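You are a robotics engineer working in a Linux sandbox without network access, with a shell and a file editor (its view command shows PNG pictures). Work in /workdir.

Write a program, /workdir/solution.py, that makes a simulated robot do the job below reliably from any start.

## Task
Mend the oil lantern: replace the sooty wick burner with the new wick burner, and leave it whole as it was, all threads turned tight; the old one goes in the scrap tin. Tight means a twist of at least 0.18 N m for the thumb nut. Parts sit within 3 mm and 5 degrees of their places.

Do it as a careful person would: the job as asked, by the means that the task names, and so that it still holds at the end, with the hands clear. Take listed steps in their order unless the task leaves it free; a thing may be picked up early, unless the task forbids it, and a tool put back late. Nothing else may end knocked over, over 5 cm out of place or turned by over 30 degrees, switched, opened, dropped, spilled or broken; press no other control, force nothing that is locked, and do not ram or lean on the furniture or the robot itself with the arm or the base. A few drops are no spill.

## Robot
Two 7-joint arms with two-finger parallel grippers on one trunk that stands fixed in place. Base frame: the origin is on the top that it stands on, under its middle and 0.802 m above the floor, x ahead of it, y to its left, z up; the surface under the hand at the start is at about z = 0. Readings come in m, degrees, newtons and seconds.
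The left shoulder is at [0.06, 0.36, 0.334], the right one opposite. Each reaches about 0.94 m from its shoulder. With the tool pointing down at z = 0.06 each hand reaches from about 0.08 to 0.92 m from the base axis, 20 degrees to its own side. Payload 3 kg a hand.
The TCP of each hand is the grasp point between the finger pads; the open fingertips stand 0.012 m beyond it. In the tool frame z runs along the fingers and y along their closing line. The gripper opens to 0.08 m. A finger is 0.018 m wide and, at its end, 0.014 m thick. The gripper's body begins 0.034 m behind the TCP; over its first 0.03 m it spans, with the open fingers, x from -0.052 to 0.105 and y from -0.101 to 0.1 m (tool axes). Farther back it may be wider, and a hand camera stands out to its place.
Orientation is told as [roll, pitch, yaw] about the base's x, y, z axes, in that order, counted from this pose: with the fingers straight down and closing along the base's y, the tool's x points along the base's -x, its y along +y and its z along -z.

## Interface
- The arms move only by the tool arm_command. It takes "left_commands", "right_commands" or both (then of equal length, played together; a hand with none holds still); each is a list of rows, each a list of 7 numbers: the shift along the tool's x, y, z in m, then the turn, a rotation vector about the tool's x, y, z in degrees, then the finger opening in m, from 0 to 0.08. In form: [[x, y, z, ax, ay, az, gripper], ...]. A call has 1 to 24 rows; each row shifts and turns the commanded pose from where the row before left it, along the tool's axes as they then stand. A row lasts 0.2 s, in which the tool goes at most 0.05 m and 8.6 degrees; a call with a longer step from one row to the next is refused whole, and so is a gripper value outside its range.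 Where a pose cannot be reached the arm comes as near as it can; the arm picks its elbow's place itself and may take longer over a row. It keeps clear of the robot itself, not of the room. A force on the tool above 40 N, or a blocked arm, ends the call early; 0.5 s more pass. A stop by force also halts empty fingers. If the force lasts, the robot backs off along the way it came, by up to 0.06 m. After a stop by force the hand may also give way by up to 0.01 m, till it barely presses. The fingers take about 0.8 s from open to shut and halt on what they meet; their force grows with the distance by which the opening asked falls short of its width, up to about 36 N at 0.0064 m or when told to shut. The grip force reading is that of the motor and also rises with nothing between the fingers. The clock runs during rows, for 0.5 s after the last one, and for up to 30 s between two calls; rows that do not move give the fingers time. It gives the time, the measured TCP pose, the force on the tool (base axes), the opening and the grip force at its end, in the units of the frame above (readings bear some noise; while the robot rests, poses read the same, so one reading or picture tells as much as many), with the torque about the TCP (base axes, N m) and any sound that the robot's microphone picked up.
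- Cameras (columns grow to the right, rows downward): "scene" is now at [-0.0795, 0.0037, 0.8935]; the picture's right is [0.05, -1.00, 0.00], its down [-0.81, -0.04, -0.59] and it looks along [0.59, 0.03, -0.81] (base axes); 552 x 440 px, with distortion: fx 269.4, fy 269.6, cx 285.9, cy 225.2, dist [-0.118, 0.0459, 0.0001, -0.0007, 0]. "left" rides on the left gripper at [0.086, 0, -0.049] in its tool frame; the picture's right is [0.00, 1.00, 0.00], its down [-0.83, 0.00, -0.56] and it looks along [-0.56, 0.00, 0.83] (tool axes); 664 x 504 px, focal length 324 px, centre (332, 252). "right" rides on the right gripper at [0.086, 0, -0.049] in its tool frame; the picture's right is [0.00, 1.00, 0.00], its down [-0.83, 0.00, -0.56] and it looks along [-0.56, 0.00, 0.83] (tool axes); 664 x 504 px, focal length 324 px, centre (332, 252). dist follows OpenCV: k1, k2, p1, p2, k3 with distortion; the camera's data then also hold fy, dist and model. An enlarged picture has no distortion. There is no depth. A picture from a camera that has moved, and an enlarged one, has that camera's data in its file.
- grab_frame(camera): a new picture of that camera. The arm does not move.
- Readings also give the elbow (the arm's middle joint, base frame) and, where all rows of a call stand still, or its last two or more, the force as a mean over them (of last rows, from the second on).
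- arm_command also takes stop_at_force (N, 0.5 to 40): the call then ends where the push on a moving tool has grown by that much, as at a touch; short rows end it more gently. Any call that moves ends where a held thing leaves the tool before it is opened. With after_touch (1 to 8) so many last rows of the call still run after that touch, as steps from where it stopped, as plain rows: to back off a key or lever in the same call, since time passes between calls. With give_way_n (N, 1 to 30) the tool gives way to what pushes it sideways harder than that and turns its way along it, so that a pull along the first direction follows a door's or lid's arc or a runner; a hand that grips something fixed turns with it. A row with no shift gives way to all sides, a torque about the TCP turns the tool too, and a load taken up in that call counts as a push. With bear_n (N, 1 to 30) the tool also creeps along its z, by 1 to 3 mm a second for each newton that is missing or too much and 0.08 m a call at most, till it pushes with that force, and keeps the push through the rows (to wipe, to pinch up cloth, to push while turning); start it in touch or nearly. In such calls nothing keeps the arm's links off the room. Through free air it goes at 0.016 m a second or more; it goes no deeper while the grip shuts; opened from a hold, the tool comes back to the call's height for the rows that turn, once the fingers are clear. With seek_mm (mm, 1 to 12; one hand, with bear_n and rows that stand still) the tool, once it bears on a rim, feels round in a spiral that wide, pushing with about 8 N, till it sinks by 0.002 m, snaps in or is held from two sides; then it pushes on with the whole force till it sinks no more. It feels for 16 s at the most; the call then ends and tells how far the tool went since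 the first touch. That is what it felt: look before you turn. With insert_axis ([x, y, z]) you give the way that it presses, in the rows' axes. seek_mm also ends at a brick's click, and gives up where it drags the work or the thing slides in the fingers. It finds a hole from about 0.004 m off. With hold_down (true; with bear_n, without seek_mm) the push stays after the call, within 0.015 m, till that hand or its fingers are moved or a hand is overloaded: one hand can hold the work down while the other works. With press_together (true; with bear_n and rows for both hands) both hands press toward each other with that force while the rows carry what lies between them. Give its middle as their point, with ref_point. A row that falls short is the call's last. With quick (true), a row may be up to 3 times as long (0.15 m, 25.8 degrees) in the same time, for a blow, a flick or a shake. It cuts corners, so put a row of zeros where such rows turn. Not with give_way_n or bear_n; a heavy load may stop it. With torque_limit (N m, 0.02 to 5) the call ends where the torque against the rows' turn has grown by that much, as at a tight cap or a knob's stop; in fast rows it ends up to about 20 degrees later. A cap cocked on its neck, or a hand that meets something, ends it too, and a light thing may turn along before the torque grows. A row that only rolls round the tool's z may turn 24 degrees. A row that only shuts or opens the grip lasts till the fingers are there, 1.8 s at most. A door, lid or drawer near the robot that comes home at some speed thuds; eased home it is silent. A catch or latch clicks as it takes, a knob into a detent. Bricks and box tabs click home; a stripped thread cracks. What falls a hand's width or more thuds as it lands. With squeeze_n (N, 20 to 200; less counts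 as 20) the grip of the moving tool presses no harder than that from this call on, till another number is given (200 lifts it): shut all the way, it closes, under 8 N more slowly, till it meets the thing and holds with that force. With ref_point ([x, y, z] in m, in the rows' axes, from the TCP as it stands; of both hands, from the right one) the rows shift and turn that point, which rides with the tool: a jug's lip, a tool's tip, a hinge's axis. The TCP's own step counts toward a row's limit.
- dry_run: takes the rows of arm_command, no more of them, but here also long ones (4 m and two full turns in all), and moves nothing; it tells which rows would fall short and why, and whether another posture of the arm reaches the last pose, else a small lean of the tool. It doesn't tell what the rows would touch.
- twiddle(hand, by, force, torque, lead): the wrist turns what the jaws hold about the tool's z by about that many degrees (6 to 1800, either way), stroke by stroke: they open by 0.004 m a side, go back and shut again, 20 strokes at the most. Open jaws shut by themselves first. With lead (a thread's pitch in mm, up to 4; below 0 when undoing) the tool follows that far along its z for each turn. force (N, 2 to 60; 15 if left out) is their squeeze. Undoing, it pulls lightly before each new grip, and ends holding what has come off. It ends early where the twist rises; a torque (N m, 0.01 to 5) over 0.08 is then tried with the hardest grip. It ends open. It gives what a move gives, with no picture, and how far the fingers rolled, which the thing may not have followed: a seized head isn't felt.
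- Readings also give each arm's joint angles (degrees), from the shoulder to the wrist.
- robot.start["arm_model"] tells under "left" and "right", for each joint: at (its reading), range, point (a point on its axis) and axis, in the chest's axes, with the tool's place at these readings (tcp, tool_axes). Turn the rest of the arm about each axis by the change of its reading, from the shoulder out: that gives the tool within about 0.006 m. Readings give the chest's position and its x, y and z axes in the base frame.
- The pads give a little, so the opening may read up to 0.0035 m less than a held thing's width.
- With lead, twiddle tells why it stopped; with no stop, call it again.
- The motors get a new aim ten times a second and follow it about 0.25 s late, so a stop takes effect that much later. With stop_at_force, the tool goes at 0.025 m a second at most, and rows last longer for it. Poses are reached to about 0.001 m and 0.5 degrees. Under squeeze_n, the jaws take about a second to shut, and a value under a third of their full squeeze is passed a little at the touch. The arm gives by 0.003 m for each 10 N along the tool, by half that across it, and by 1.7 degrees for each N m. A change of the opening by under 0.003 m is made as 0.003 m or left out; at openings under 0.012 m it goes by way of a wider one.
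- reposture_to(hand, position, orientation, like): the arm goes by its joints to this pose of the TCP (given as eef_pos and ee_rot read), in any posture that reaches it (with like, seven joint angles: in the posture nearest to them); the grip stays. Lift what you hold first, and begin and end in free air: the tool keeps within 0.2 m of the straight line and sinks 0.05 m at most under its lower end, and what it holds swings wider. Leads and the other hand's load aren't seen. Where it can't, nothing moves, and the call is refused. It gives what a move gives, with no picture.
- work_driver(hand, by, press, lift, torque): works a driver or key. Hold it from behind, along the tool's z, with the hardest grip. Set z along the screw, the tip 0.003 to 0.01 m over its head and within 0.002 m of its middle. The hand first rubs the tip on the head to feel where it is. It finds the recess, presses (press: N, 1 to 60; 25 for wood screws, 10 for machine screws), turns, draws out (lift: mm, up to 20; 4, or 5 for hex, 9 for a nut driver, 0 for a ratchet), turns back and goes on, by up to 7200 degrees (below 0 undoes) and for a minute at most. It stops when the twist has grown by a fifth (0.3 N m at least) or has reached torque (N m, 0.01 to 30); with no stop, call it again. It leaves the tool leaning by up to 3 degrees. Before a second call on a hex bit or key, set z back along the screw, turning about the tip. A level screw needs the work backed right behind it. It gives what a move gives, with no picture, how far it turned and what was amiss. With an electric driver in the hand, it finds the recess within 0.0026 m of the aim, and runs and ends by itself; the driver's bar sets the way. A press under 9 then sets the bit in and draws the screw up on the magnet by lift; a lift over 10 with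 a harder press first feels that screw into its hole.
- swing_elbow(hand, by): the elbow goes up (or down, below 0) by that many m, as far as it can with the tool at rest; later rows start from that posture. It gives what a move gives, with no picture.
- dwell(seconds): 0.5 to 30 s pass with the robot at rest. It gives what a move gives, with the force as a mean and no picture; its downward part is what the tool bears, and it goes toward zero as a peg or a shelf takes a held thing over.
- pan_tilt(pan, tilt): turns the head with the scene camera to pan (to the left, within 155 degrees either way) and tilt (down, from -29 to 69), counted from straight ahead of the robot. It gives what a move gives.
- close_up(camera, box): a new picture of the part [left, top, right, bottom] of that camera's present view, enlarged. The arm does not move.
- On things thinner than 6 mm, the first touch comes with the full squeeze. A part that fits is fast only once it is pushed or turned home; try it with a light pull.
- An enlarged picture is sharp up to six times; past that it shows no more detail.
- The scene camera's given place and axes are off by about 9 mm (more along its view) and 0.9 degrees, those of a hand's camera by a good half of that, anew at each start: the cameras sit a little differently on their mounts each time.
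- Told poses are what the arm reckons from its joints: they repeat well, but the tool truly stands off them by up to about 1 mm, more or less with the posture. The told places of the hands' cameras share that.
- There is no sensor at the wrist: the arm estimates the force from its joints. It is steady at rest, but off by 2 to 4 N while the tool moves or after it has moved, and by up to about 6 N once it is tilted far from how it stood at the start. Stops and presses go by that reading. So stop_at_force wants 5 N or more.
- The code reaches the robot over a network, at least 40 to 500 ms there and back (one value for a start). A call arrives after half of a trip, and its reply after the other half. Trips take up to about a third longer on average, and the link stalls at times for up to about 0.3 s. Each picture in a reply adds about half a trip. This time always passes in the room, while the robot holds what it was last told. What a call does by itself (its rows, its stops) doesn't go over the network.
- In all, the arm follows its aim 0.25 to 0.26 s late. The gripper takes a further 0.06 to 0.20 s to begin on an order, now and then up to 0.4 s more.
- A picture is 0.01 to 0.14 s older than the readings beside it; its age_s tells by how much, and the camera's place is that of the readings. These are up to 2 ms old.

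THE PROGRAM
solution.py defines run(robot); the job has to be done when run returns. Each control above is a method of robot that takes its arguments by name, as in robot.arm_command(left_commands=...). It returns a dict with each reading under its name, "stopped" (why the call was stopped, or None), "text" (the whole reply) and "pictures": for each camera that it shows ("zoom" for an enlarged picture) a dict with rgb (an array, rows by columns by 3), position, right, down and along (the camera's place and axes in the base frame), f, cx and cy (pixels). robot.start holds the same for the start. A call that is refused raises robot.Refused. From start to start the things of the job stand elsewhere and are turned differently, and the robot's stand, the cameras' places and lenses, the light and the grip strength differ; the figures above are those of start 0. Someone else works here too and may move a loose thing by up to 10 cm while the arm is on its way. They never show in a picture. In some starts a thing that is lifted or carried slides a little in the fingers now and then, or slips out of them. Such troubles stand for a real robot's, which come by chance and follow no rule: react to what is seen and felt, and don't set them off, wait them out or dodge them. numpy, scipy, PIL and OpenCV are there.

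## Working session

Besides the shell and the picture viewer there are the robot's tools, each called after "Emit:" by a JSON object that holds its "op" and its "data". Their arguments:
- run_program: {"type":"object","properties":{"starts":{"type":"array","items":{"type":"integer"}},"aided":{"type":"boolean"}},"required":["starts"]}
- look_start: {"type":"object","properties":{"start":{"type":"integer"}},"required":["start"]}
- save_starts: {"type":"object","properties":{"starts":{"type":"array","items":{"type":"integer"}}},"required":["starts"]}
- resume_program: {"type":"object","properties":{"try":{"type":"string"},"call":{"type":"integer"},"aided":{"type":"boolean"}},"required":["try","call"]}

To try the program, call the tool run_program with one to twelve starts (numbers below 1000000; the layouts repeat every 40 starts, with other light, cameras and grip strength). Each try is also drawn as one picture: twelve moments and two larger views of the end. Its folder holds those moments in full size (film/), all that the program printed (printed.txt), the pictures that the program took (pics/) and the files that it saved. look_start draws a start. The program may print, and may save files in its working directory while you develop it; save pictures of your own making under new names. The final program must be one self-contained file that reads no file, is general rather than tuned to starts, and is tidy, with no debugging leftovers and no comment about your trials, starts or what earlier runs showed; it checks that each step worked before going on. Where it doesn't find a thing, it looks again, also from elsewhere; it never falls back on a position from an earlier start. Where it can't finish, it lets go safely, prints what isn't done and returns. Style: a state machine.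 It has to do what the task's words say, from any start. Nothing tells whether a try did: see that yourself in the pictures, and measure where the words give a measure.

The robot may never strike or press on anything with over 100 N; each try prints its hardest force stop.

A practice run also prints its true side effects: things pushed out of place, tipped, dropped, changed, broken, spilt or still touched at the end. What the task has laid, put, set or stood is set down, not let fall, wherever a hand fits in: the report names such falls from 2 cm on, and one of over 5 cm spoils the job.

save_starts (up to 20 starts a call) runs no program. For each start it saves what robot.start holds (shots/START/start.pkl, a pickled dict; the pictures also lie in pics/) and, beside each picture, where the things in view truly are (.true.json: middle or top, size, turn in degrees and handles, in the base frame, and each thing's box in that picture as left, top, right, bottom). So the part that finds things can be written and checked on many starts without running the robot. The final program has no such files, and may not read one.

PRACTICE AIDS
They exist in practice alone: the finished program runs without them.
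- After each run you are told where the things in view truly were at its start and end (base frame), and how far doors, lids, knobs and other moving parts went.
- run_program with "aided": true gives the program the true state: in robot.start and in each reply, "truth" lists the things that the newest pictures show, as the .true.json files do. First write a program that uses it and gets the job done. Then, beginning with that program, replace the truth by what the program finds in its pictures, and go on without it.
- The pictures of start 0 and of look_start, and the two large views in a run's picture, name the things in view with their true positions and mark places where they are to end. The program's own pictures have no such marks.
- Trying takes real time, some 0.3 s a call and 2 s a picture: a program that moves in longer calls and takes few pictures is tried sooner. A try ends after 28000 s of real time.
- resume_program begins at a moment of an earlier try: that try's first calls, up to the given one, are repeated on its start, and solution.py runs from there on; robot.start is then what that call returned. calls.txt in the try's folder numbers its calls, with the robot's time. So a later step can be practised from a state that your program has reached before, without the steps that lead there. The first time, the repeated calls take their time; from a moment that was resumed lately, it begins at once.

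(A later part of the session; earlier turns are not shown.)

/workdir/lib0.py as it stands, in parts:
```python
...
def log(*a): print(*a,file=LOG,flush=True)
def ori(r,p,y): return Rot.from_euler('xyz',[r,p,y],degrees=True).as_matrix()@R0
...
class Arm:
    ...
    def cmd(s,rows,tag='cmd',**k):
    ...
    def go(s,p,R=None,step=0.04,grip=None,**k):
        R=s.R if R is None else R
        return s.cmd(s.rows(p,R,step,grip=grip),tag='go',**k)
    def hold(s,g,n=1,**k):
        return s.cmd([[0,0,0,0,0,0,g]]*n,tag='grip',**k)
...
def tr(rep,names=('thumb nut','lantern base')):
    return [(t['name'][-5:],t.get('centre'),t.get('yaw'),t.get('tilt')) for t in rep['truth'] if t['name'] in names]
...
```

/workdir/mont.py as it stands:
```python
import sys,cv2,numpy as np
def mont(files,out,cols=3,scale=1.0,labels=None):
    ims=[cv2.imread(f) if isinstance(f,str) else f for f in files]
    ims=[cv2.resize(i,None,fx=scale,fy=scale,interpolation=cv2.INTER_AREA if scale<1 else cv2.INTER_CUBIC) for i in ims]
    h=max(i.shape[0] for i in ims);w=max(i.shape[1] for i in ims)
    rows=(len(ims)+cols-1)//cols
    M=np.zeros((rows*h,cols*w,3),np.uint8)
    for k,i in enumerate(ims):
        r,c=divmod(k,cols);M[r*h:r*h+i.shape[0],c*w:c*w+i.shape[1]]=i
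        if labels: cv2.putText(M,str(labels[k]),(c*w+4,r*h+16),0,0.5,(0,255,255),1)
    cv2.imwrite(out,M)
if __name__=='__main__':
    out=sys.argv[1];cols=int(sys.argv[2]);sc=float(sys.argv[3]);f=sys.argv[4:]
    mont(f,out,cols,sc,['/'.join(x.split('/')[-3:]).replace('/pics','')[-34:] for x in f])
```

```bash
cd /workdir; grep -A1 -E ' (pull|back) ' runs/009_start2/log.txt | grep -v '^--' | paste - - | sed -E "s/T \[[^]]*\]//; s/, \('b nut', [^)]*\)\]$//" | cut -c1-230 | head -34; tail -28 runs/009_start2/log.txt| cut -c1-100
```

```text
99 r back [ 0.718  -0.1826  0.1738] [-0.3  0.  27.3] err [ 0.3 -0.4  0.3] [ 0.2  0.2 -0.2] F [0.1, -1.3, 1.0]  w 0.0342 0.0 	[(' base', [0.734, -0.133, 0.088], 72.0, 0), ('b nut', [0.718, -0.183, 0.167], 160.0, 0)
104 r pull [ 0.7179 -0.1824  0.177 ] [  0.2   0.  117.1] err [-1.   0.3 -1.9] [-0.4 -0.3  0.2] F [0.7, -3.8, -2.8]  w 0.0246 37.0 	[(' base', [0.733, -0.133, 0.088], 72.0, 0), ('b nut', [0.717, -0.183, 0.168], -109.0, 0)
108 r back [ 0.7179 -0.1824  0.175 ] [ 0.   0.2 27.1] err [-0.7  0.8  0.4] [ 0.1 -0.2 -0.2] F [1.1, -1.4, 0.1]  w 0.0345 0.0 	[(' base', [0.733, -0.134, 0.088], 72.0, 0), ('b nut', [0.717, -0.183, 0.167], -109.0, 0)
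114 r back [ 0.7183 -0.1824  0.1744] [ 0.   0.  27.2] err [-0.1  0.7  0.4] [-0.1 -0.3 -0.2] F [1.8, -1.0, -0.5]  w 0.0345 0.0 	[(' base', [0.734, -0.134, 0.088], 72.0, 0), ('b nut', [0.718, -0.183, 0.168], -19.0, 0)
119 r pull [ 0.7185 -0.183   0.1767] [  0.3   0.  117.4] err [-0.3  0.3 -1.8] [ 0.  -0.1  0. ] F [1.3, -2.3, -5.0]  w 0.0244 37.1 	[(' base', [0.734, -0.134, 0.088], 73.0, 0), ('b nut', [0.718, -0.183, 0.168], 72.0, 0)
122 r back [ 0.7185 -0.183   0.1747] [ 0.   0.3 27.4] err [-0.2  1.3  0.7] [ 0.2  0.  -0.6] F [0.8, -0.1, -0.2]  w 0.0345 0.1 	[(' base', [0.734, -0.134, 0.088], 73.0, 0), ('b nut', [0.718, -0.184, 0.168], 72.0, 0)
128 r back [ 0.7186 -0.1835  0.1748] [-0.1 -0.2 27.3] err [-0.2  1.3  0.7] [-0.4  0.  -0.2] F [0.9, -0.8, -0.4]  w 0.0345 0.0 	[(' base', [0.733, -0.134, 0.088], 72.0, 0), ('b nut', [0.718, -0.184, 0.168], 161.0, 0)
134 r pull [ 0.7175 -0.1834  0.1771] [  0.2  -0.2 117.3] err [-0.1  0.1 -1.9] [0.1 0.2 0.3] F [1.8, -2.8, -4.2]  w 0.0244 37.6 	[(' base', [0.733, -0.134, 0.088], 72.0, 0), ('b nut', [0.717, -0.184, 0.169], -107.0, 0)
137 r back [ 0.7175 -0.1834  0.1751] [ 0.2  0.2 27.3] err [0.2 1.4 0.3] [-0.  -0.  -0.2] F [0.6, -2.3, 0.3]  w 0.0345 0.0 	[(' base', [0.733, -0.134, 0.088], 72.0, 0), ('b nut', [0.717, -0.184, 0.168], -107.0, 0)
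143 r back [ 0.7177 -0.1833  0.175 ] [-0.2 -0.2 27.4] err [0.5 0.4 0.5] [ 0.   0.1 -0.5] F [-0.1, -0.3, -1.8]  w 0.0345 0.1 	[(' base', [0.733, -0.135, 0.088], 73.0, 0), ('b nut', [0.718, -0.184, 0.169], -17.0, 0)
149 r pull [ 0.7179 -0.1832  0.1776] [  0.    0.1 117.1] err [-0.6  0.4 -0.5] [0.2 0.3 0.3] F [-1.8, -5.3, -0.6]  w 0.0244 37.4 	[(' base', [0.733, -0.135, 0.088], 73.0, 0), ('b nut', [0.718, -0.184, 0.17], 75.0, 0)
152 r back [ 0.7179 -0.1832  0.1756] [-0.1  0.  27.1] err [0.  1.8 1.5] [ 0.1 -0.  -0.4] F [1.1, -0.6, 0.4]  w 0.0342 0.1 	[(' base', [0.733, -0.135, 0.088], 73.0, 0), ('b nut', [0.718, -0.184, 0.169], 75.0, 0)
158 r back [ 0.7177 -0.1835  0.1754] [-0.2  0.  27.8] err [0.2 1.4 0.1] [ 0.1  0.2 -0.9] F [-0.4, -1.3, -0.2]  w 0.0345 0.1 	[(' base', [0.733, -0.135, 0.088], 72.0, 0), ('b nut', [0.717, -0.184, 0.169], 166.0, 0)
164 r pull [ 0.718  -0.1826  0.1786] [  0.2   0.  117.5] err [-0.6 -0.3 -0.9] [0.  0.  0.5] F [-2.2, -3.8, -1.5]  w 0.0238 37.4 	[(' base', [0.733, -0.136, 0.088], 73.0, 0), ('b nut', [0.719, -0.186, 0.17], -98.0, 0)
167 r back [ 0.718  -0.1826  0.1766] [ 0.   0.2 27.5] err [0.2 1.4 1. ] [ 0.5 -0.2 -0.1] F [0.5, -1.7, -0.3]  w 0.0339 0.0 	[(' base', [0.734, -0.136, 0.088], 73.0, 0), ('b nut', [0.718, -0.185, 0.169], -98.0, 0)
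173 r back [ 0.7175 -0.1842  0.1763] [-0.2  0.2 27.3] err [ 0.4  0.9 -0.1] [-0.   0.  -0.3] F [1.6, 0.3, 0.7]  w 0.0345 0.2 	[(' base', [0.733, -0.137, 0.088], 72.0, 0), ('b nut', [0.717, -0.186, 0.169], 0.0, 0)
178 r pull [ 0.718  -0.1837  0.1793] [  0.2   0.1 117.4] err [-0.9 -0.2 -0.9] [ 0.3  0.  -0. ] F [0.2, -3.9, -0.8]  w 0.0246 37.0 	[(' base', [0.734, -0.137, 0.088], 73.0, 0), ('b nut', [0.719, -0.187, 0.17], 94.0, 0)
182 r back [ 0.718  -0.1837  0.1773] [-0.1  0.2 27.4] err [-0.2  2.  -0.6] [ 0.1 -0.  -0.5] F [1.4, -1.2, -0.2]  w 0.0348 0.8 	[(' base', [0.734, -0.137, 0.088], 73.0, 0), ('b nut', [0.719, -0.187, 0.169], 91.0, 0)
188 r back [ 0.7179 -0.1839  0.1775] [-0.1  0.2 27.3] err [0.7 0.8 0.8] [ 0.4 -0.5 -0.8] F [0.2, -2.6, 0.3]  w 0.0342 1.5 	[(' base', [0.734, -0.139, 0.088], 73.0, 0), ('b nut', [0.719, -0.188, 0.169], 164.0, 0)
193 r pull [ 0.718  -0.1842  0.1801] [  0.    0.1 117.2] err [-1.7  6.2 -1.5] [0.2 0.2 0.2] F [-1.0, 3.5, -1.0]  w 0.0246 36.6 	[(' base', [0.663, -0.144, 0.099], 154.0, 11), ('b nut', [0.717, -0.18, 0.17], -113.0, 11)
197 r back [ 0.718  -0.1842  0.1781] [-0.1  0.  27.2] err [-1.1  2.3  0.6] [-0.1  0.5  0.1] F [-1.3, -3.6, 1.3]  w 0.0345 0.0 	[(' base', [0.669, -0.132, 0.088], 168.0, 0), ('b nut', [0.72, -0.143, 0.169], -116.0, 0)
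203 r back [ 0.7186 -0.1807  0.1768] [-0.1  0.  27.5] err [-0.5 -0.7 -0.1] [ 0.  -0.2 -0.7] F [-1.5, -1.2, 0.3]  w 0.0339 1.3 	[(' base', [0.671, -0.134, 0.088], 170.0, 0), ('b nut', [0.722, -0.143, 0.169], -104.0, 0)
208 r pull [ 0.7184 -0.1808  0.18  ] [  0.3   0.  117.7] err [ 0.1 -0.9 -0.2] [ 0.1 -0.2  0.1] F [0.7, 0.0, -0.8]  w 0.0 28.4 	[(' base', [0.671, -0.134, 0.088], 170.0, 0), ('b nut', [0.722, -0.143, 0.169], -104.0, 0)
212 r back [ 0.7184 -0.1808  0.178 ] [ 0.   0.3 27.7] err [-0.2 -0.4  0.1] [ 0.4 -0.1 -0.3] F [1.1, -1.7, -0.1]  w 0.0339 0.1 	[(' base', [0.671, -0.134, 0.088], 170.0, 0), ('b nut', [0.722, -0.143, 0.169], -104.0, 0)
218 r back [ 0.7178 -0.1822  0.1783] [-0.4 -0.2 27.4] err [ 0.   0.2 -0.2] [-0.   0.2 -0.1] F [0.7, -0.4, -1.0]  w 0.0339 0.1 	[(' base', [0.671, -0.134, 0.088], 170.0, 0), ('b nut', [0.722, -0.143, 0.169], -104.0, 0)
224 r pull [ 0.7178 -0.1821  0.1801] [ -0.2  -0.1 117. ] err [0.4 0.3 0.3] [-0.   0.1  0.3] F [1.7, -0.1, 0.1]  w 0.0 28.8 	[(' base', [0.671, -0.134, 0.088], 170.0, 0), ('b nut', [0.722, -0.143, 0.169], -104.0, 0)
227 r back [ 0.7178 -0.1821  0.1781] [ 0.1 -0.2 27. ] err [ 0.1 -0.4  0.4] [-0.   0.3 -0.6] F [-1.1, -0.4, -0.8]  w 0.0339 0.1 	[(' base', [0.671, -0.134, 0.088], 170.0, 0), ('b nut', [0.722, -0.143, 0.169], -104.0, 0)
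234 r back [ 0.7179 -0.1821  0.1787] [-0.1 -0.3 27.8] err [0.5 0.4 0.6] [-0.1  0.2 -0.4] F [0.8, -1.6, -0.7]  w 0.0339 0.1 	[(' base', [0.671, -0.134, 0.088], 170.0, 0), ('b nut', [0.722, -0.143, 0.169], -104.0, 0)
239 r pull [ 0.7178 -0.1817  0.1808] [ -0.1   0.  117.3] err [-0.2 -0.5  0.3] [ 0.3 -0.1 -0.1] F [0.4, -0.9, -0.5]  w 0.0 28.7 	[(' base', [0.671, -0.134, 0.088], 170.0, 0), ('b nut', [0.722, -0.143, 0.169], -104.0, 0)
242 r back [ 0.7178 -0.1817  0.1788] [ 0.  -0.1 27.3] err [ 0.4 -0.6  0.5] [-0.2 -0.2 -0.7] F [1.3, -0.4, 0.5]  w 0.0339 0.1 	[(' base', [0.671, -0.134, 0.088], 170.0, 0), ('b nut', [0.722, -0.143, 0.169], -104.0, 0)
249 r back [ 0.7176 -0.1817  0.179 ] [ 0.3  0.1 27.7] err [-0.1  0.3  0.6] [ 0.3 -0.1 -0.5] F [1.6, 0.2, -0.3]  w 0.0339 0.0 	[(' base', [0.671, -0.134, 0.088], 170.0, 0), ('b nut', [0.722, -0.143, 0.169], -104.0, 0)
254 r pull [ 0.7185 -0.1826  0.1806] [  0.2   0.  117.7] err [-0.   0.3  0.8] [-0.4 -0.2 -0.3] F [-0.5, -1.2, 0.1]  w 0.0 28.8 	[(' base', [0.671, -0.134, 0.088], 170.0, 0), ('b nut', [0.722, -0.143, 0.169], -104.0, 0)
258 r back [ 0.7185 -0.1826  0.1786] [ 0.   0.2 27.7] err [-0.1  0.1  0.2] [ 0.   0.  -0.7] F [0.3, -0.6, -0.4]  w 0.0339 0.1 	[(' base', [0.671, -0.134, 0.088], 170.0, 0), ('b nut', [0.722, -0.143, 0.169], -104.0, 0)
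264 r back [ 0.7184 -0.1816  0.18  ] [-0.   0.2 27.6] err [-0.3 -0.6  0.6] [ 0.  -0.3 -0.5] F [0.4, 0.1, 0.0]  w 0.0339 0.1 	[(' base', [0.671, -0.134, 0.088], 170.0, 0), ('b nut', [0.722, -0.143, 0.169], -104.0, 0)
395 r grip [ 0.718  -0.1816  0.2442] [-0.2 -0.2 27.3] err [-0.3 -0.4 -0.2] [-0.   0.1 -0.3] F [1.1, 
396 r grip [ 0.718  -0.1816  0.2442] [-0.2 -0.2 27.3] err [-0.3 -0.4 -0.2] [-0.   0.1 -0.3] F [1.1, 
397 r grip [ 0.718  -0.1816  0.2442] [-0.2 -0.2 27.3] err [-0.3 -0.4 -0.2] [-0.   0.1 -0.3] F [1.2, 
398 r grip [ 0.718  -0.1816  0.2442] [-0.2 -0.2 27.3] err [-0.3 -0.4 -0.2] [-0.   0.1 -0.3] F [1.1, 
399 r go [ 0.7182 -0.182   0.244 ] [-0.2 -0.1 27. ] err [ 0.4 -0.1  0.1] [ 0.  -0.   0.1] F [0.8, -0
401 r dwell [ 0.7182 -0.182   0.244 ] [-0.2 -0.1 27. ] err [ 0.4 -0.1  0.1] [0. 0. 0.] F [0.7, -0.2,
402 r grip [ 0.7182 -0.182   0.244 ] [-0.2 -0.1 27. ] err [ 0.4 -0.1  0.1] [ 0.  -0.   0.1] F [0.7, 
403 r grip [ 0.7182 -0.182   0.244 ] [-0.2 -0.1 27. ] err [ 0.4 -0.1  0.1] [0. 0. 0.] F [0.7, -0.1, 
404 r go [ 0.7186 -0.1816  0.2441] [-0.2 -0.1 27. ] err [ 0.  -0.5  0. ] [0. 0. 0.] F [0.8, -0.2, -0
406 r dwell [ 0.7186 -0.1816  0.2441] [-0.2 -0.1 27. ] err [ 0.  -0.5  0. ] [ 0.  -0.   0.1] F [0.8,
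407 r grip [ 0.7186 -0.1816  0.2441] [-0.2 -0.1 27. ] err [ 0.  -0.5  0. ] [0. 0. 0.] F [0.8, -0.2, 
408 r grip [ 0.7186 -0.1816  0.2441] [-0.2 -0.1 27. ] err [ 0.  -0.5  0. ] [0. 0. 0.] F [0.8, -0.1, 
409 r go [ 0.7186 -0.1821  0.2446] [-0.2 -0.1 27. ] err [ 0.   0.  -0.5] [0. 0. 0.] F [0.8, -0.2, -0
410 r dwell [ 0.7186 -0.1821  0.2446] [-0.2 -0.1 27. ] err [ 0.   0.  -0.5] [0. 0. 0.] F [0.8, -0.2,
412 r grip [ 0.7186 -0.1821  0.2446] [-0.2 -0.1 27. ] err [ 0.   0.  -0.5] [0. 0. 0.] F [0.8, -0.2, 
412 r grip [ 0.7186 -0.1821  0.2446] [-0.2 -0.1 27. ] err [ 0.   0.  -0.5] [ 0.  -0.   0.1] F [0.8, 
414 r go [ 0.7486 -0.1821  0.2441] [-0.2 -0.1 27.1] err [-0.3  0.9  1.4] [-0.   0.  -0.1] F [0.8, -0
416 r dwell [ 0.7486 -0.1821  0.2441] [-0.2 -0.1 27.1] err [-0.3  0.9  1.2] [-0.   0.  -0.1] F [0.8,
417 r grip [ 0.7486 -0.1821  0.2441] [-0.2 -0.1 27.1] err [-0.3  0.9  1.2] [-0.   0.  -0.1] F [0.9, 
418 r grip [ 0.7486 -0.1821  0.2441] [-0.2 -0.1 27.1] err [-0.3  0.9  1.2] [-0.   0.  -0.1] F [0.9, 
419 r go [ 0.7483 -0.1512  0.2453] [-0.2 -0.1 27. ] err [ 0.2 -0.5  0. ] [-0.1  0.  -0. ] F [0.3, -1
421 r dwell [ 0.7483 -0.1512  0.2453] [-0.2 -0.1 27. ] err [ 0.1 -0.2 -0.1] [0. 0. 0.] F [0.1, -1.7,
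422 r grip [ 0.7483 -0.1512  0.2453] [-0.2 -0.1 27. ] err [ 0.1 -0.2 -0.1] [0. 0. 0.] F [0.1, -1.7, 
423 r grip [ 0.7483 -0.1512  0.2453] [-0.2 -0.1 27. ] err [ 0.1 -0.2 -0.1] [0. 0. 0.] F [0.0, -1.7, 
424 r go [ 0.7484 -0.1514  0.2752] [-0.2 -0.1 27. ] err [0.5 0.  0.2] [0. 0. 0.] F [0.2, -1.3, -0.1]
425 r dwell [ 0.7484 -0.1514  0.2752] [-0.2 -0.1 27. ] err [0.5 0.2 0.4] [0. 0. 0.] F [0.2, -1.3, -0
426 r grip [ 0.7484 -0.1514  0.2752] [-0.2 -0.1 27. ] err [0.5 0.2 0.4] [0. 0. 0.] F [0.2, -1.3, -0.
427 r grip [ 0.7484 -0.1514  0.2752] [-0.2 -0.1 27. ] err [0.5 0.2 0.4] [0. 0. 0.] F [0.2, -1.4, -0.
```

```bash
cd /workdir; cat > e1.py <<'E'
def run(robot):
    A=Arm(robot,'right')
    A.go([0.62,-0.15,0.28],ori(0,0,70))
    for ax in range(3):
        for sg in (1,-1):
            E=[]
            for k in range(8):
                d=np.zeros(3);d[ax]=0.0004*sg
                A.go(A.p+d);E.append((np.array(A.rep['right_eef_pos'])-A.p)*1000)
            print(ax,sg,np.round(np.array(E).T,1).tolist())
    E=[]
    for k in range(6):
        A.hold(0.0);E.append((np.array(A.rep['right_eef_pos'])-A.p)*1000)
        A.cmd([[0,0,0,0,0,-22.5,0]]*4);E.append((np.array(A.rep['right_eef_pos'])-A.p)*1000)
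        A.cmd([[0,0,0,0,0,0,0.034]]+[[0,0,0,0,0,22.5,0.034]]*4);E.append((np.array(A.rep['right_eef_pos'])-A.p)*1000)
    print(np.round(np.array(E).T,1).tolist())
    E=[]
    rng=np.random.default_rng(0)
    for k in range(12):
        A.go(np.array([0.62,-0.15,0.28])+rng.uniform(-.05,.05,3));E.append((np.array(A.rep['right_eef_pos'])-A.p)*1000)
    print(np.round(np.array(E).T,1).tolist())
    E=[]
    for k in range(12):
        A.go(np.array([0.62,-0.15,0.28])+rng.uniform(-.05,.05,3))
        rows=[]
        for a in (1.5,1.1,0.7,0.4):
            v=np.array([1,1,1.])*a/1000
            rows+=[[*v,0,0,0,A.grip],[*(-2*v),0,0,0,A.grip],[*v,0,0,0,A.grip]]
        A.cmd(rows)
        E.append((np.array(A.rep['right_eef_pos'])-A.p)*1000)
    print(np.round(np.array(E).T,1).tolist())
E
cat lib0.py e1.py > solution.py
```

```text
(no output)
```

Emit:
{"op": "run_program", "data": {"starts": [4]}}

```text
start 4: the program ran to its end; ended at 138 s after 103 calls; force stops 0; side effects: none; picture: runs/010_start4/film.png
truly, at the start (base frame, m): lantern base middle [0.553, -0.078, 0.088], turned 109.0 degrees; new wick burner middle [0.712, -0.188, 0.033], turned 153.0 degrees; glass chimney middle [0.553, -0.078, 0.1], turned 109.0 degrees; lantern hood middle [0.553, -0.078, 0.17], turned 109.0 degrees; thumb nut middle [0.57, -0.128, 0.163], turned 109.0 degrees; thumb nut middle [0.536, -0.029, 0.163], turned 109.0 degrees; sooty wick burner middle [0.553, -0.078, 0.073], turned 109.0 degrees; scrap tin top [0.597, 0.16, 0.014], turned 90.0 degrees; scrap tin middle [0.597, 0.16, 0.025], turned 90.0 degrees; grey work board middle [0.583, -0.17, 0.01], turned 90.0 degrees
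truly, at the end (base frame, m): lantern base middle [0.553, -0.078, 0.088], turned 109.0 degrees; new wick burner middle [0.712, -0.188, 0.033], turned 153.0 degrees; glass chimney middle [0.553, -0.078, 0.1], turned 109.0 degrees; lantern hood middle [0.553, -0.078, 0.17], turned 109.0 degrees; thumb nut middle [0.57, -0.128, 0.163], turned 109.0 degrees; thumb nut middle [0.536, -0.029, 0.163], turned 109.0 degrees; sooty wick burner middle [0.553, -0.078, 0.073], turned 109.0 degrees; scrap tin top [0.597, 0.16, 0.014], turned 90.0 degrees; grey work board middle [0.583, -0.17, 0.01], turned 90.0 degrees; scrap tin middle [0.597, 0.16, 0.025], turned 90.0 degrees; lantern leaflet middle [0.25, -0.123, 0.133], turned 82.0 degrees
0 1 [[-0.6, 0.1, -0.3, 0.1, -0.3, -0.7, 0.2, -0.2], [0.4, 0.6, 0.6, 0.3, 0.4, 0.4, 0.5, 0.5], [0.0, 0.1, 0.2, -0.1, 0.1, 0.1, 0.1, 0.3]]
0 -1 [[0.2, 0.6, -0.1, 0.3, -0.2, 0.1, 0.5, -0.1], [0.5, 0.5, 0.5, 0.5, 0.4, 0.4, 0.4, 0.4], [0.2, 0.2, 0.1, 0.0, 0.2, 0.1, 0.1, 0.0]]
1 1 [[-0.1, -0.0, -0.0, -0.0, -0.0, -0.0, -0.1, -0.0], [0.0, 0.7, 0.3, -0.2, 0.4, 0.0, 0.8, 0.4], [-0.1, 0.0, 0.0, 0.0, -0.1, -0.1, 0.1, 0.1]]
1 -1 [[-0.0, -0.0, -0.1, -0.1, -0.0, -0.0, -0.0, -0.0], [0.8, 0.2, 0.7, 1.1, 0.1, 0.6, 0.0, 0.5], [0.1, 0.0, 0.0, 0.0, 0.0, -0.1, 0.1, 0.1]]
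2 1 [[-0.1, -0.1, -0.1, -0.1, -0.1, -0.0, -0.0, -0.2], [0.5, 0.5, 0.8, 0.8, 0.8, 0.5, 0.5, 0.6], [0.6, 0.1, 0.6, 0.2, -0.2, 0.6, 0.1, 0.6]]
2 -1 [[-0.1, -0.1, -0.1, -0.0, -0.0, -0.0, -0.1, -0.1], [0.4, 0.4, 0.4, 0.4, 0.4, 0.4, 0.6, 0.6], [-0.2, 0.3, 0.7, 0.0, 0.5, 0.8, 0.1, 0.5]]
[[-0.1, -0.2, 0.1, 0.1, 0.3, 0.3, 0.4, 0.1, -0.0, 0.1, 0.1, 0.3, 0.2, 0.2, 0.2, 0.2, 0.2, -0.3], [0.6, 0.7, -0.1, -0.1, -0.2, 0.1, -0.1, -0.3, 0.2, 0.1, 0.5, 0.0, 0.3, 0.5, 0.5, 0.5, 0.3, 0.3], [0.5, -0.1, 0.5, 0.5, 0.4, 0.2, 0.2, -0.2, 0.3, 0.3, 0.4, 0.1, 0.2, 0.4, 0.9, 0.7, 0.4, 0.4]]
[[0.0, -0.2, 1.0, -0.1, 0.5, 0.3, 0.6, -0.1, 0.6, 0.2, 0.2, -0.1], [0.7, 0.6, 0.4, 0.0, 0.1, 0.4, 0.6, 0.8, 0.2, -0.4, 0.6, 0.2], [0.1, -0.5, 0.5, 0.1, 0.3, 0.6, 0.1, 0.1, -0.3, 1.1, 0.4, -0.6]]
[[0.5, 0.2, 0.6, 0.6, 0.5, 0.3, 0.3, -0.0, 0.3, 0.4, 0.0, 0.2], [0.9, 0.5, 0.1, 0.5, 0.7, 0.9, 0.5, 0.8, 0.4, 0.6, 0.4, 0.8], [0.2, -0.3, 0.2, 0.4, -0.1, 0.0, 0.2, 0.1, 0.1, 0.4, 0.3, 0.5]]
```

```bash
cd /workdir; cat >> lib0.py <<'E'
def goto(A,p,yaw=None,step=0.04,grip=None,tol=0.0005,**k):
    R=A.R if yaw is None else ori(0,0,yaw)
    p=np.array(p,float)
    rep=A.go(p,R,step,grip,**k)
    for i in range(3):
        if rep['stopped']: break
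        e=np.array(rep[A.side+'_eef_pos'])-p
        if np.abs(e).max()<tol: break
        A.p=A.p+e*0.7
        Rm=ori(*rep[A.side+'_ee_rot']);A.R=Rot.from_rotvec(0.5*Rot.from_matrix(Rm@A.R.T).as_rotvec()).as_matrix()@A.R
        rep=A.go(p,R)
    return rep
def uvec(a): return np.array([np.cos(np.radians(a)),np.sin(np.radians(a))])
def things(rep,name): return [t for t in rep['truth'] if t['name']==name and 'centre' in t]
def near(rep,name,xy): return min(things(rep,name),key=lambda t:np.linalg.norm(np.array(t['centre'][:2])-xy))
NP=[0]
def snap(robot,A,tag,box=None):
    r=robot.grab_frame(camera=A.side) if box is None else robot.close_up(camera=A.side,box=box)
    pic=list(r['pictures'].values())[0]
    pickle.dump(dict(pic=pic,truth=r.get('truth'),p=A.rep[A.side+'_eef_pos'],rot=A.rep[A.side+'_ee_rot'],w=A.rep[A.side+'_width']),open(f's{NP[0]:03d}_{tag}.pkl','wb'));NP[0]+=1
    if 'truth' in r: log('   ',tag,[(t['name'][-5:],t.get('centre'),t.get('yaw'),t.get('tilt')) for t in r['truth'] if t['name'] in SHOW])
    return r
SHOW=['thumb nut','lantern base']
E
cat > e1.py <<'E'
def run(robot):
    A=Arm(robot,'right');L=Arm(robot,'left')
    L.go([0.45,0.40,0.40],ori(0,0,0))
    b=things(robot.start,'lantern base')[0];c=np.array(b['centre'][:2]);th=b['yaw'];u=uvec(th)
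    parks=[np.array([0.50,-0.30]),np.array([0.50,-0.37])]
    for sg,park in zip((-1,1),parks):
        n=c+sg*0.052*u
        goto(A,[*n,0.26],th-45,grip=0.04);r=snap(robot,A,'over')
        n=np.array(near(r,'thumb nut',n)['centre'][:2])
        goto(A,[*n,0.20],grip=0.036);snap(robot,A,'over')
        for k in range(25):
            z=0.169+k*0.00025
            goto(A,[*n,z],th-45,step=0.01,tol=0.0006)
            A.hold(0.0)
            r=A.cmd([[0,0,-0.001/16,0,0,-22.5,0]]*4,tag='turn');log(tr(r))
            if k==24: break
            r=A.cmd([[0,0,0,0,0,0,0.034]]+[[0,0,0,0,0,22.5,0.034]]*4,tag='back')
            if k%4==3: r=snap(robot,A,'stroke')
            n=np.array(near(r,'thumb nut',n)['centre'][:2])*0.5+n*0.5
        for k in range(5):
            A.go(A.p+[0,0,0.002]);snap(robot,A,'lift')
        A.go(A.p+[0,0,0.02]);snap(robot,A,'lift');snap(robot,A,'liftz',[232,220,432,452])
        A.go(A.p+[0,0,0.03])
        goto(A,[*park,0.22],90);goto(A,[*park,0.035]);snap(robot,A,'park')
        A.go([*park,0.018],step=0.003,stop_at_force=5);snap(robot,A,'park')
        A.hold(0.04);A.go(A.p+[0,0,0.03]);snap(robot,A,'parked');A.go([*park,0.26])
    SHOW[:]=['lantern base','lantern hood','glass chimney','sooty wick burner']
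    r=A.rep;b=things(r,'lantern base')[0];c=np.array(b['centre'][:2]);th=b['yaw']
    goto(A,[*c,0.23],th,grip=0.06);snap(robot,A,'hood')
    goto(A,[*c,0.178],th,step=0.01);snap(robot,A,'hood')
    A.hold(0.0);snap(robot,A,'hood')
    A.go(A.p+[0,0,0.02],step=0.004);snap(robot,A,'hood')
    A.go(A.p+[0,0,0.03]);snap(robot,A,'hood')
    park=np.array([0.60,-0.47])
    goto(A,[*park,0.23],90);goto(A,[*park,0.05]);A.go([*park,0.03],step=0.003,stop_at_force=5);snap(robot,A,'hoodpark')
    A.hold(0.06);A.go(A.p+[0,0,0.04]);snap(robot,A,'hoodparked');A.go([*park,0.26])
    goto(A,[*c,0.21],th,grip=0.08);snap(robot,A,'chim')
    goto(A,[*c,0.21],th-90);snap(robot,A,'chim')
    goto(A,[*c,0.21],th);goto(A,[*c,0.138],step=0.01);snap(robot,A,'chim')
    A.hold(0.0,squeeze_n=20);snap(robot,A,'chim')
    A.go(A.p+[0,0,0.02],step=0.004);snap(robot,A,'chim')
    A.go(A.p+[0,0,0.11],step=0.02);snap(robot,A,'chim')
    park=np.array([0.57,-0.27])
    goto(A,[*park,0.27],90);goto(A,[*park,0.11]);A.go([*park,0.09],step=0.003,stop_at_force=5);snap(robot,A,'chimpark')
    A.hold(0.08);A.go(A.p+[0,0,0.05]);snap(robot,A,'chimparked');A.go([*park,0.26])
    goto(A,[*c,0.21],th-36,grip=0.05);snap(robot,A,'old')
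    goto(A,[*c,0.13],step=0.01,stop_at_force=6);snap(robot,A,'old')
    goto(A,[*c,0.076],step=0.01,stop_at_force=6);snap(robot,A,'old')
    A.hold(0.0,squeeze_n=200);snap(robot,A,'old')
    for k in range(3):
        A.go(A.p+[0,0,0.003]);snap(robot,A,'old')
E
cat lib0.py e1.py > solution.py
```

```text
(no output)
```

Emit:
{"op": "run_program", "data": {"starts": [4], "aided": true}}

```text
start 4: the program ran to its end; ended at 441 s after 385 calls; force stops 0; side effects: lantern worn is still touched; picture: runs/011_start4/film.png
truly, at the start (base frame, m): lantern base middle [0.553, -0.078, 0.088], turned 109.0 degrees; new wick burner middle [0.712, -0.188, 0.033], turned 153.0 degrees; glass chimney middle [0.553, -0.078, 0.1], turned 109.0 degrees; lantern hood middle [0.553, -0.078, 0.17], turned 109.0 degrees; thumb nut middle [0.57, -0.128, 0.163], turned 109.0 degrees; thumb nut middle [0.536, -0.029, 0.163], turned 109.0 degrees; sooty wick burner middle [0.553, -0.078, 0.073], turned 109.0 degrees; scrap tin top [0.597, 0.16, 0.014], turned 90.0 degrees; scrap tin middle [0.597, 0.16, 0.025], turned 90.0 degrees; grey work board middle [0.583, -0.17, 0.01], turned 90.0 degrees
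truly, at the end (base frame, m): lantern base middle [0.55, -0.076, 0.088], turned 112.0 degrees; new wick burner middle [0.712, -0.188, 0.033], turned 153.0 degrees; glass chimney middle [0.57, -0.272, 0.06], turned 90.0 degrees; lantern hood middle [0.6, -0.472, 0.029], turned 90.0 degrees; thumb nut middle [0.5, -0.301, 0.018], turned 126.0 degrees; thumb nut middle [0.501, -0.371, 0.018], turned 135.0 degrees; sooty wick burner middle [0.55, -0.077, 0.082], turned 113.0 degrees; scrap tin top [0.597, 0.16, 0.014], turned 90.0 degrees; grey work board middle [0.583, -0.17, 0.01], turned 90.0 degrees; scrap tin middle [0.597, 0.16, 0.025], turned 90.0 degrees; lantern leaflet middle [0.25, -0.123, 0.133], turned 82.0 degrees
```

```bash
cd /workdir; grep -E '^    (lift|park|hood|chim|old)' runs/011_start4/log.txt | cut -c1-200 | awk 'NR<=10 || NR>20' | sed "s/[',]//g"; grep -E 'r grip' runs/011_start4/log.txt | tail -7 | cut -c1-170; cat > sv.py <<'E'
import sys,glob,pickle,cv2
from mont import mont
d=sys.argv[1];cols=int(sys.argv[2]);sc=float(sys.argv[3])
F=sorted(glob.glob(d+'/s[0-9]*.pkl'))
if len(sys.argv)>4: F=[f for f in F if int(f.split('/')[-1][1:4]) in set(map(int,sys.argv[4].split(',')))]
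ims=[pickle.load(open(f,'rb'))['pic']['rgb'][:,:,::-1].copy() for f in F]
mont(ims,'v/m1.png',cols,sc,[f.split('/')[-1] for f in F])
E
ls runs/011_start4/*.pkl | xargs -n1 basename | tr '\n' ' '
```

```text
    lift [( base [0.553 -0.08 0.088] 110.0 0) (b nut [0.57 -0.129 0.171] -170.0 0) (b nut [0.535 -0.031 0.163] 110.0 0)]
    lift [( base [0.553 -0.08 0.088] 110.0 0) (b nut [0.57 -0.129 0.173] -170.0 0) (b nut [0.535 -0.031 0.163] 110.0 0)]
    lift [( base [0.553 -0.08 0.088] 110.0 0) (b nut [0.57 -0.129 0.175] -170.0 0) (b nut [0.535 -0.031 0.163] 110.0 0)]
    lift [( base [0.553 -0.08 0.088] 110.0 0) (b nut [0.57 -0.129 0.177] -170.0 0) (b nut [0.535 -0.031 0.163] 110.0 0)]
    lift [( base [0.553 -0.08 0.088] 110.0 0) (b nut [0.57 -0.129 0.179] -170.0 0) (b nut [0.535 -0.031 0.163] 110.0 0)]
    lift [( base [0.553 -0.08 0.088] 110.0 0) (b nut [0.57 -0.129 0.199] -170.0 0) (b nut [0.535 -0.031 0.163] 110.0 0)]
    liftz [( base [0.553 -0.08 0.088] 110.0 0) (b nut [0.57 -0.129 0.199] -170.0 0) (b nut [0.535 -0.031 0.163] 110.0 0)]
    park [( base [0.553 -0.08 0.088] 110.0 0) (b nut [0.5 -0.3 0.029] 126.0 0) (b nut [0.535 -0.031 0.163] 110.0 0)]
    park [( base [0.553 -0.08 0.088] 110.0 0) (b nut [0.5 -0.301 0.018] 126.0 0) (b nut [0.535 -0.031 0.163] 110.0 0)]
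    parked [( base [0.553 -0.08 0.088] 110.0 0) (b nut [0.5 -0.301 0.018] 126.0 0) (b nut [0.535 -0.031 0.163] 110.0 0)]
    hood [( base [0.55 -0.076 0.088] 112.0 0) (imney [0.551 -0.077 0.1] 112.0 0) ( hood [0.551 -0.077 0.171] 112.0 0) (urner [0.55 -0.077 0.073] 113.0 0)]
    hood [( base [0.55 -0.076 0.088] 112.0 0) (imney [0.551 -0.077 0.1] 112.0 0) ( hood [0.551 -0.077 0.171] 112.0 0) (urner [0.55 -0.077 0.073] 113.0 0)]
    hood [( base [0.55 -0.076 0.088] 112.0 0) (imney [0.551 -0.077 0.1] 112.0 0) ( hood [0.55 -0.077 0.171] 112.0 1) (urner [0.55 -0.077 0.073] 113.0 0)]
    hood [( base [0.55 -0.076 0.088] 112.0 0) (imney [0.551 -0.077 0.1] 112.0 0) ( hood [0.55 -0.077 0.19] 112.0 1) (urner [0.55 -0.077 0.073] 113.0 0)]
    hood [( base [0.55 -0.076 0.088] 112.0 0) (imney [0.551 -0.077 0.1] 112.0 0) ( hood [0.55 -0.077 0.221] 112.0 1) (urner [0.55 -0.077 0.073] 113.0 0)]
    hoodpark [( base [0.55 -0.076 0.088] 112.0 0) (imney [0.551 -0.077 0.1] 112.0 0) ( hood [0.6 -0.472 0.03] 90.0 1) (urner [0.55 -0.077 0.073] 113.0 0)]
    hoodparked [( base [0.55 -0.076 0.088] 112.0 0) (imney [0.551 -0.077 0.1] 112.0 0) ( hood [0.6 -0.472 0.029] 90.0 0) (urner [0.55 -0.077 0.073] 113.0 0)]
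    chim [( base [0.55 -0.076 0.088] 112.0 0) (imney [0.551 -0.077 0.1] 112.0 0) ( hood [0.6 -0.472 0.029] 90.0 0) (urner [0.55 -0.077 0.073] 113.0 0)]
    chim [( base [0.55 -0.076 0.088] 112.0 0) (imney [0.551 -0.077 0.1] 112.0 0) ( hood [0.6 -0.472 0.029] 90.0 0) (urner [0.55 -0.077 0.073] 113.0 0)]
    chim [( base [0.55 -0.076 0.088] 112.0 0) (imney [0.551 -0.077 0.1] 112.0 0) ( hood [0.6 -0.472 0.029] 90.0 0) (urner [0.55 -0.077 0.073] 113.0 0)]
    chim [( base [0.55 -0.076 0.088] 112.0 0) (imney [0.551 -0.077 0.1] 112.0 0) ( hood [0.6 -0.472 0.029] 90.0 0) (urner [0.55 -0.077 0.073] 113.0 0)]
    chim [( base [0.55 -0.076 0.088] 112.0 0) (imney [0.551 -0.078 0.12] 112.0 0) ( hood [0.6 -0.472 0.029] 90.0 0) (urner [0.55 -0.077 0.073] 113.0 0)]
    chim [( base [0.55 -0.076 0.088] 112.0 0) (imney [0.55 -0.077 0.231] 112.0 0) ( hood [0.6 -0.472 0.029] 90.0 0) (urner [0.55 -0.077 0.073] 113.0 0)]
    chimpark [( base [0.55 -0.076 0.088] 112.0 0) (imney [0.57 -0.272 0.06] 90.0 0) ( hood [0.6 -0.472 0.029] 90.0 0) (urner [0.55 -0.077 0.073] 113.0 0)]
    chimparked [( base [0.55 -0.076 0.088] 112.0 0) (imney [0.57 -0.272 0.06] 90.0 0) ( hood [0.6 -0.472 0.029] 90.0 0) (urner [0.55 -0.077 0.073] 113.0 0)]
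    old [( base [0.55 -0.076 0.088] 112.0 0) (imney [0.57 -0.272 0.06] 90.0 0) ( hood [0.6 -0.472 0.029] 90.0 0) (urner [0.55 -0.077 0.073] 113.0 0)]
    old [( base [0.55 -0.076 0.088] 112.0 0) (imney [0.57 -0.272 0.06] 90.0 0) ( hood [0.6 -0.472 0.029] 90.0 0) (urner [0.55 -0.077 0.073] 113.0 0)]
    old [( base [0.55 -0.076 0.088] 112.0 0) (imney [0.57 -0.272 0.06] 90.0 0) ( hood [0.6 -0.472 0.029] 90.0 0) (urner [0.55 -0.077 0.073] 113.0 0)]
    old [( base [0.55 -0.076 0.088] 112.0 0) (imney [0.57 -0.272 0.06] 90.0 0) ( hood [0.6 -0.472 0.029] 90.0 0) (urner [0.55 -0.077 0.073] 113.0 0)]
    old [( base [0.55 -0.076 0.088] 112.0 0) (imney [0.57 -0.272 0.06] 90.0 0) ( hood [0.6 -0.472 0.029] 90.0 0) (urner [0.55 -0.077 0.076] 113.0 0)]
    old [( base [0.55 -0.076 0.088] 112.0 0) (imney [0.57 -0.272 0.06] 90.0 0) ( hood [0.6 -0.472 0.029] 90.0 0) (urner [0.55 -0.077 0.079] 113.0 0)]
    old [( base [0.55 -0.076 0.088] 112.0 0) (imney [0.57 -0.272 0.06] 90.0 0) ( hood [0.6 -0.472 0.029] 90.0 0) (urner [0.55 -0.077 0.082] 113.0 0)]
337 r grip [ 0.5301 -0.0281  0.175 ] [ 0.  0. 64.] err [0.2 0.7 0.6] [ 0.1  0.2 -0.2] F [-0.9, -1.8, 2.2] T [0.08, -0.27, 0.08] w 0.0243 44.4 
357 r grip [ 0.5009 -0.3697  0.0241] [ 0.1  0.1 90.3] err [ 0.   0.  -0.1] [0. 0. 0.] F [-1.1, -2.3, 0.6] T [0.09, -0.1, 0.07] w 0.0402 0.0 
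370 r grip [ 0.55  -0.076  0.178] [  0.   0. 112.] err [-0.3 -0.2 -0.1] [-0.4 -0.4  0.2] F [0.1, -1.7, 1.6] T [0.11, -0.11, 0.03] w 0.0373 43.7 
387 r grip [ 0.6005 -0.4705  0.0372] [-0.1 -0.2 90.1] err [ 0.1 -0.1  0.1] [0. 0. 0.] F [-1.0, -1.2, 1.5] T [0.17, -0.21, 0.07] w 0.0602 0.0 
406 r grip [ 0.55  -0.076  0.138] [  0.   0. 112.] err [ 0.1  0.5 -0.2] [-0.1 -0.  -0.3] F [-1.6, -1.4, 1.1] T [0.09, -0.19, 0.02] w 0.054 18.0 
422 r grip [ 0.5699 -0.2702  0.0978] [ 0.   0.3 90. ] err [ 0.   0.  -0.1] [0. 0. 0.] F [-0.6, -1.6, 1.2] T [0.06, -0.19, 0.1] w 0.0799 0.0 
438 r grip [ 0.55  -0.076  0.076] [ 0.  0. 76.] err [ 0.4 -0.3  0.3] [ 0.3  0.  -0.2] F [-1.4, -0.2, 0.1] T [-0.06, -0.16, 0.06] w 0.0305 43.4 
s000_over.pkl s001_over.pkl s002_stroke.pkl s003_stroke.pkl s004_stroke.pkl s005_stroke.pkl s006_stroke.pkl s007_stroke.pkl s008_lift.pkl s009_lift.pkl s010_lift.pkl s011_lift.pkl s012_lift.pkl s013_lift.pkl s014_liftz.pkl s015_park.pkl s016_park.pkl s017_parked.pkl s018_over.pkl s019_over.pkl s020_stroke.pkl s021_stroke.pkl s022_stroke.pkl s023_stroke.pkl s024_stroke.pkl s025_stroke.pkl s026_lift.pkl s027_lift.pkl s028_lift.pkl s029_lift.pkl s030_lift.pkl s031_lift.pkl s032_liftz.pkl s033_park.pkl s034_park.pkl s035_parked.pkl s036_hood.pkl s037_hood.pkl s038_hood.pkl s039_hood.pkl s040_hood.pkl s041_hoodpark.pkl s042_hoodparked.pkl s043_chim.pkl s044_chim.pkl s045_chim.pkl s046_chim.pkl s047_chim.pkl s048_chim.pkl s049_chimpark.pkl s050_chimparked.pkl s051_old.pkl s052_old.pkl s053_old.pkl s054_old.pkl s055_old.pkl s056_old.pkl s057_old.pkl 
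```

```bash
cd /workdir; python3 sv.py runs/011_start4 4 0.75 1,2,13,14,17,19,20,31,36,40,42,43,47,50,51,53
```

```text
(no output)
```

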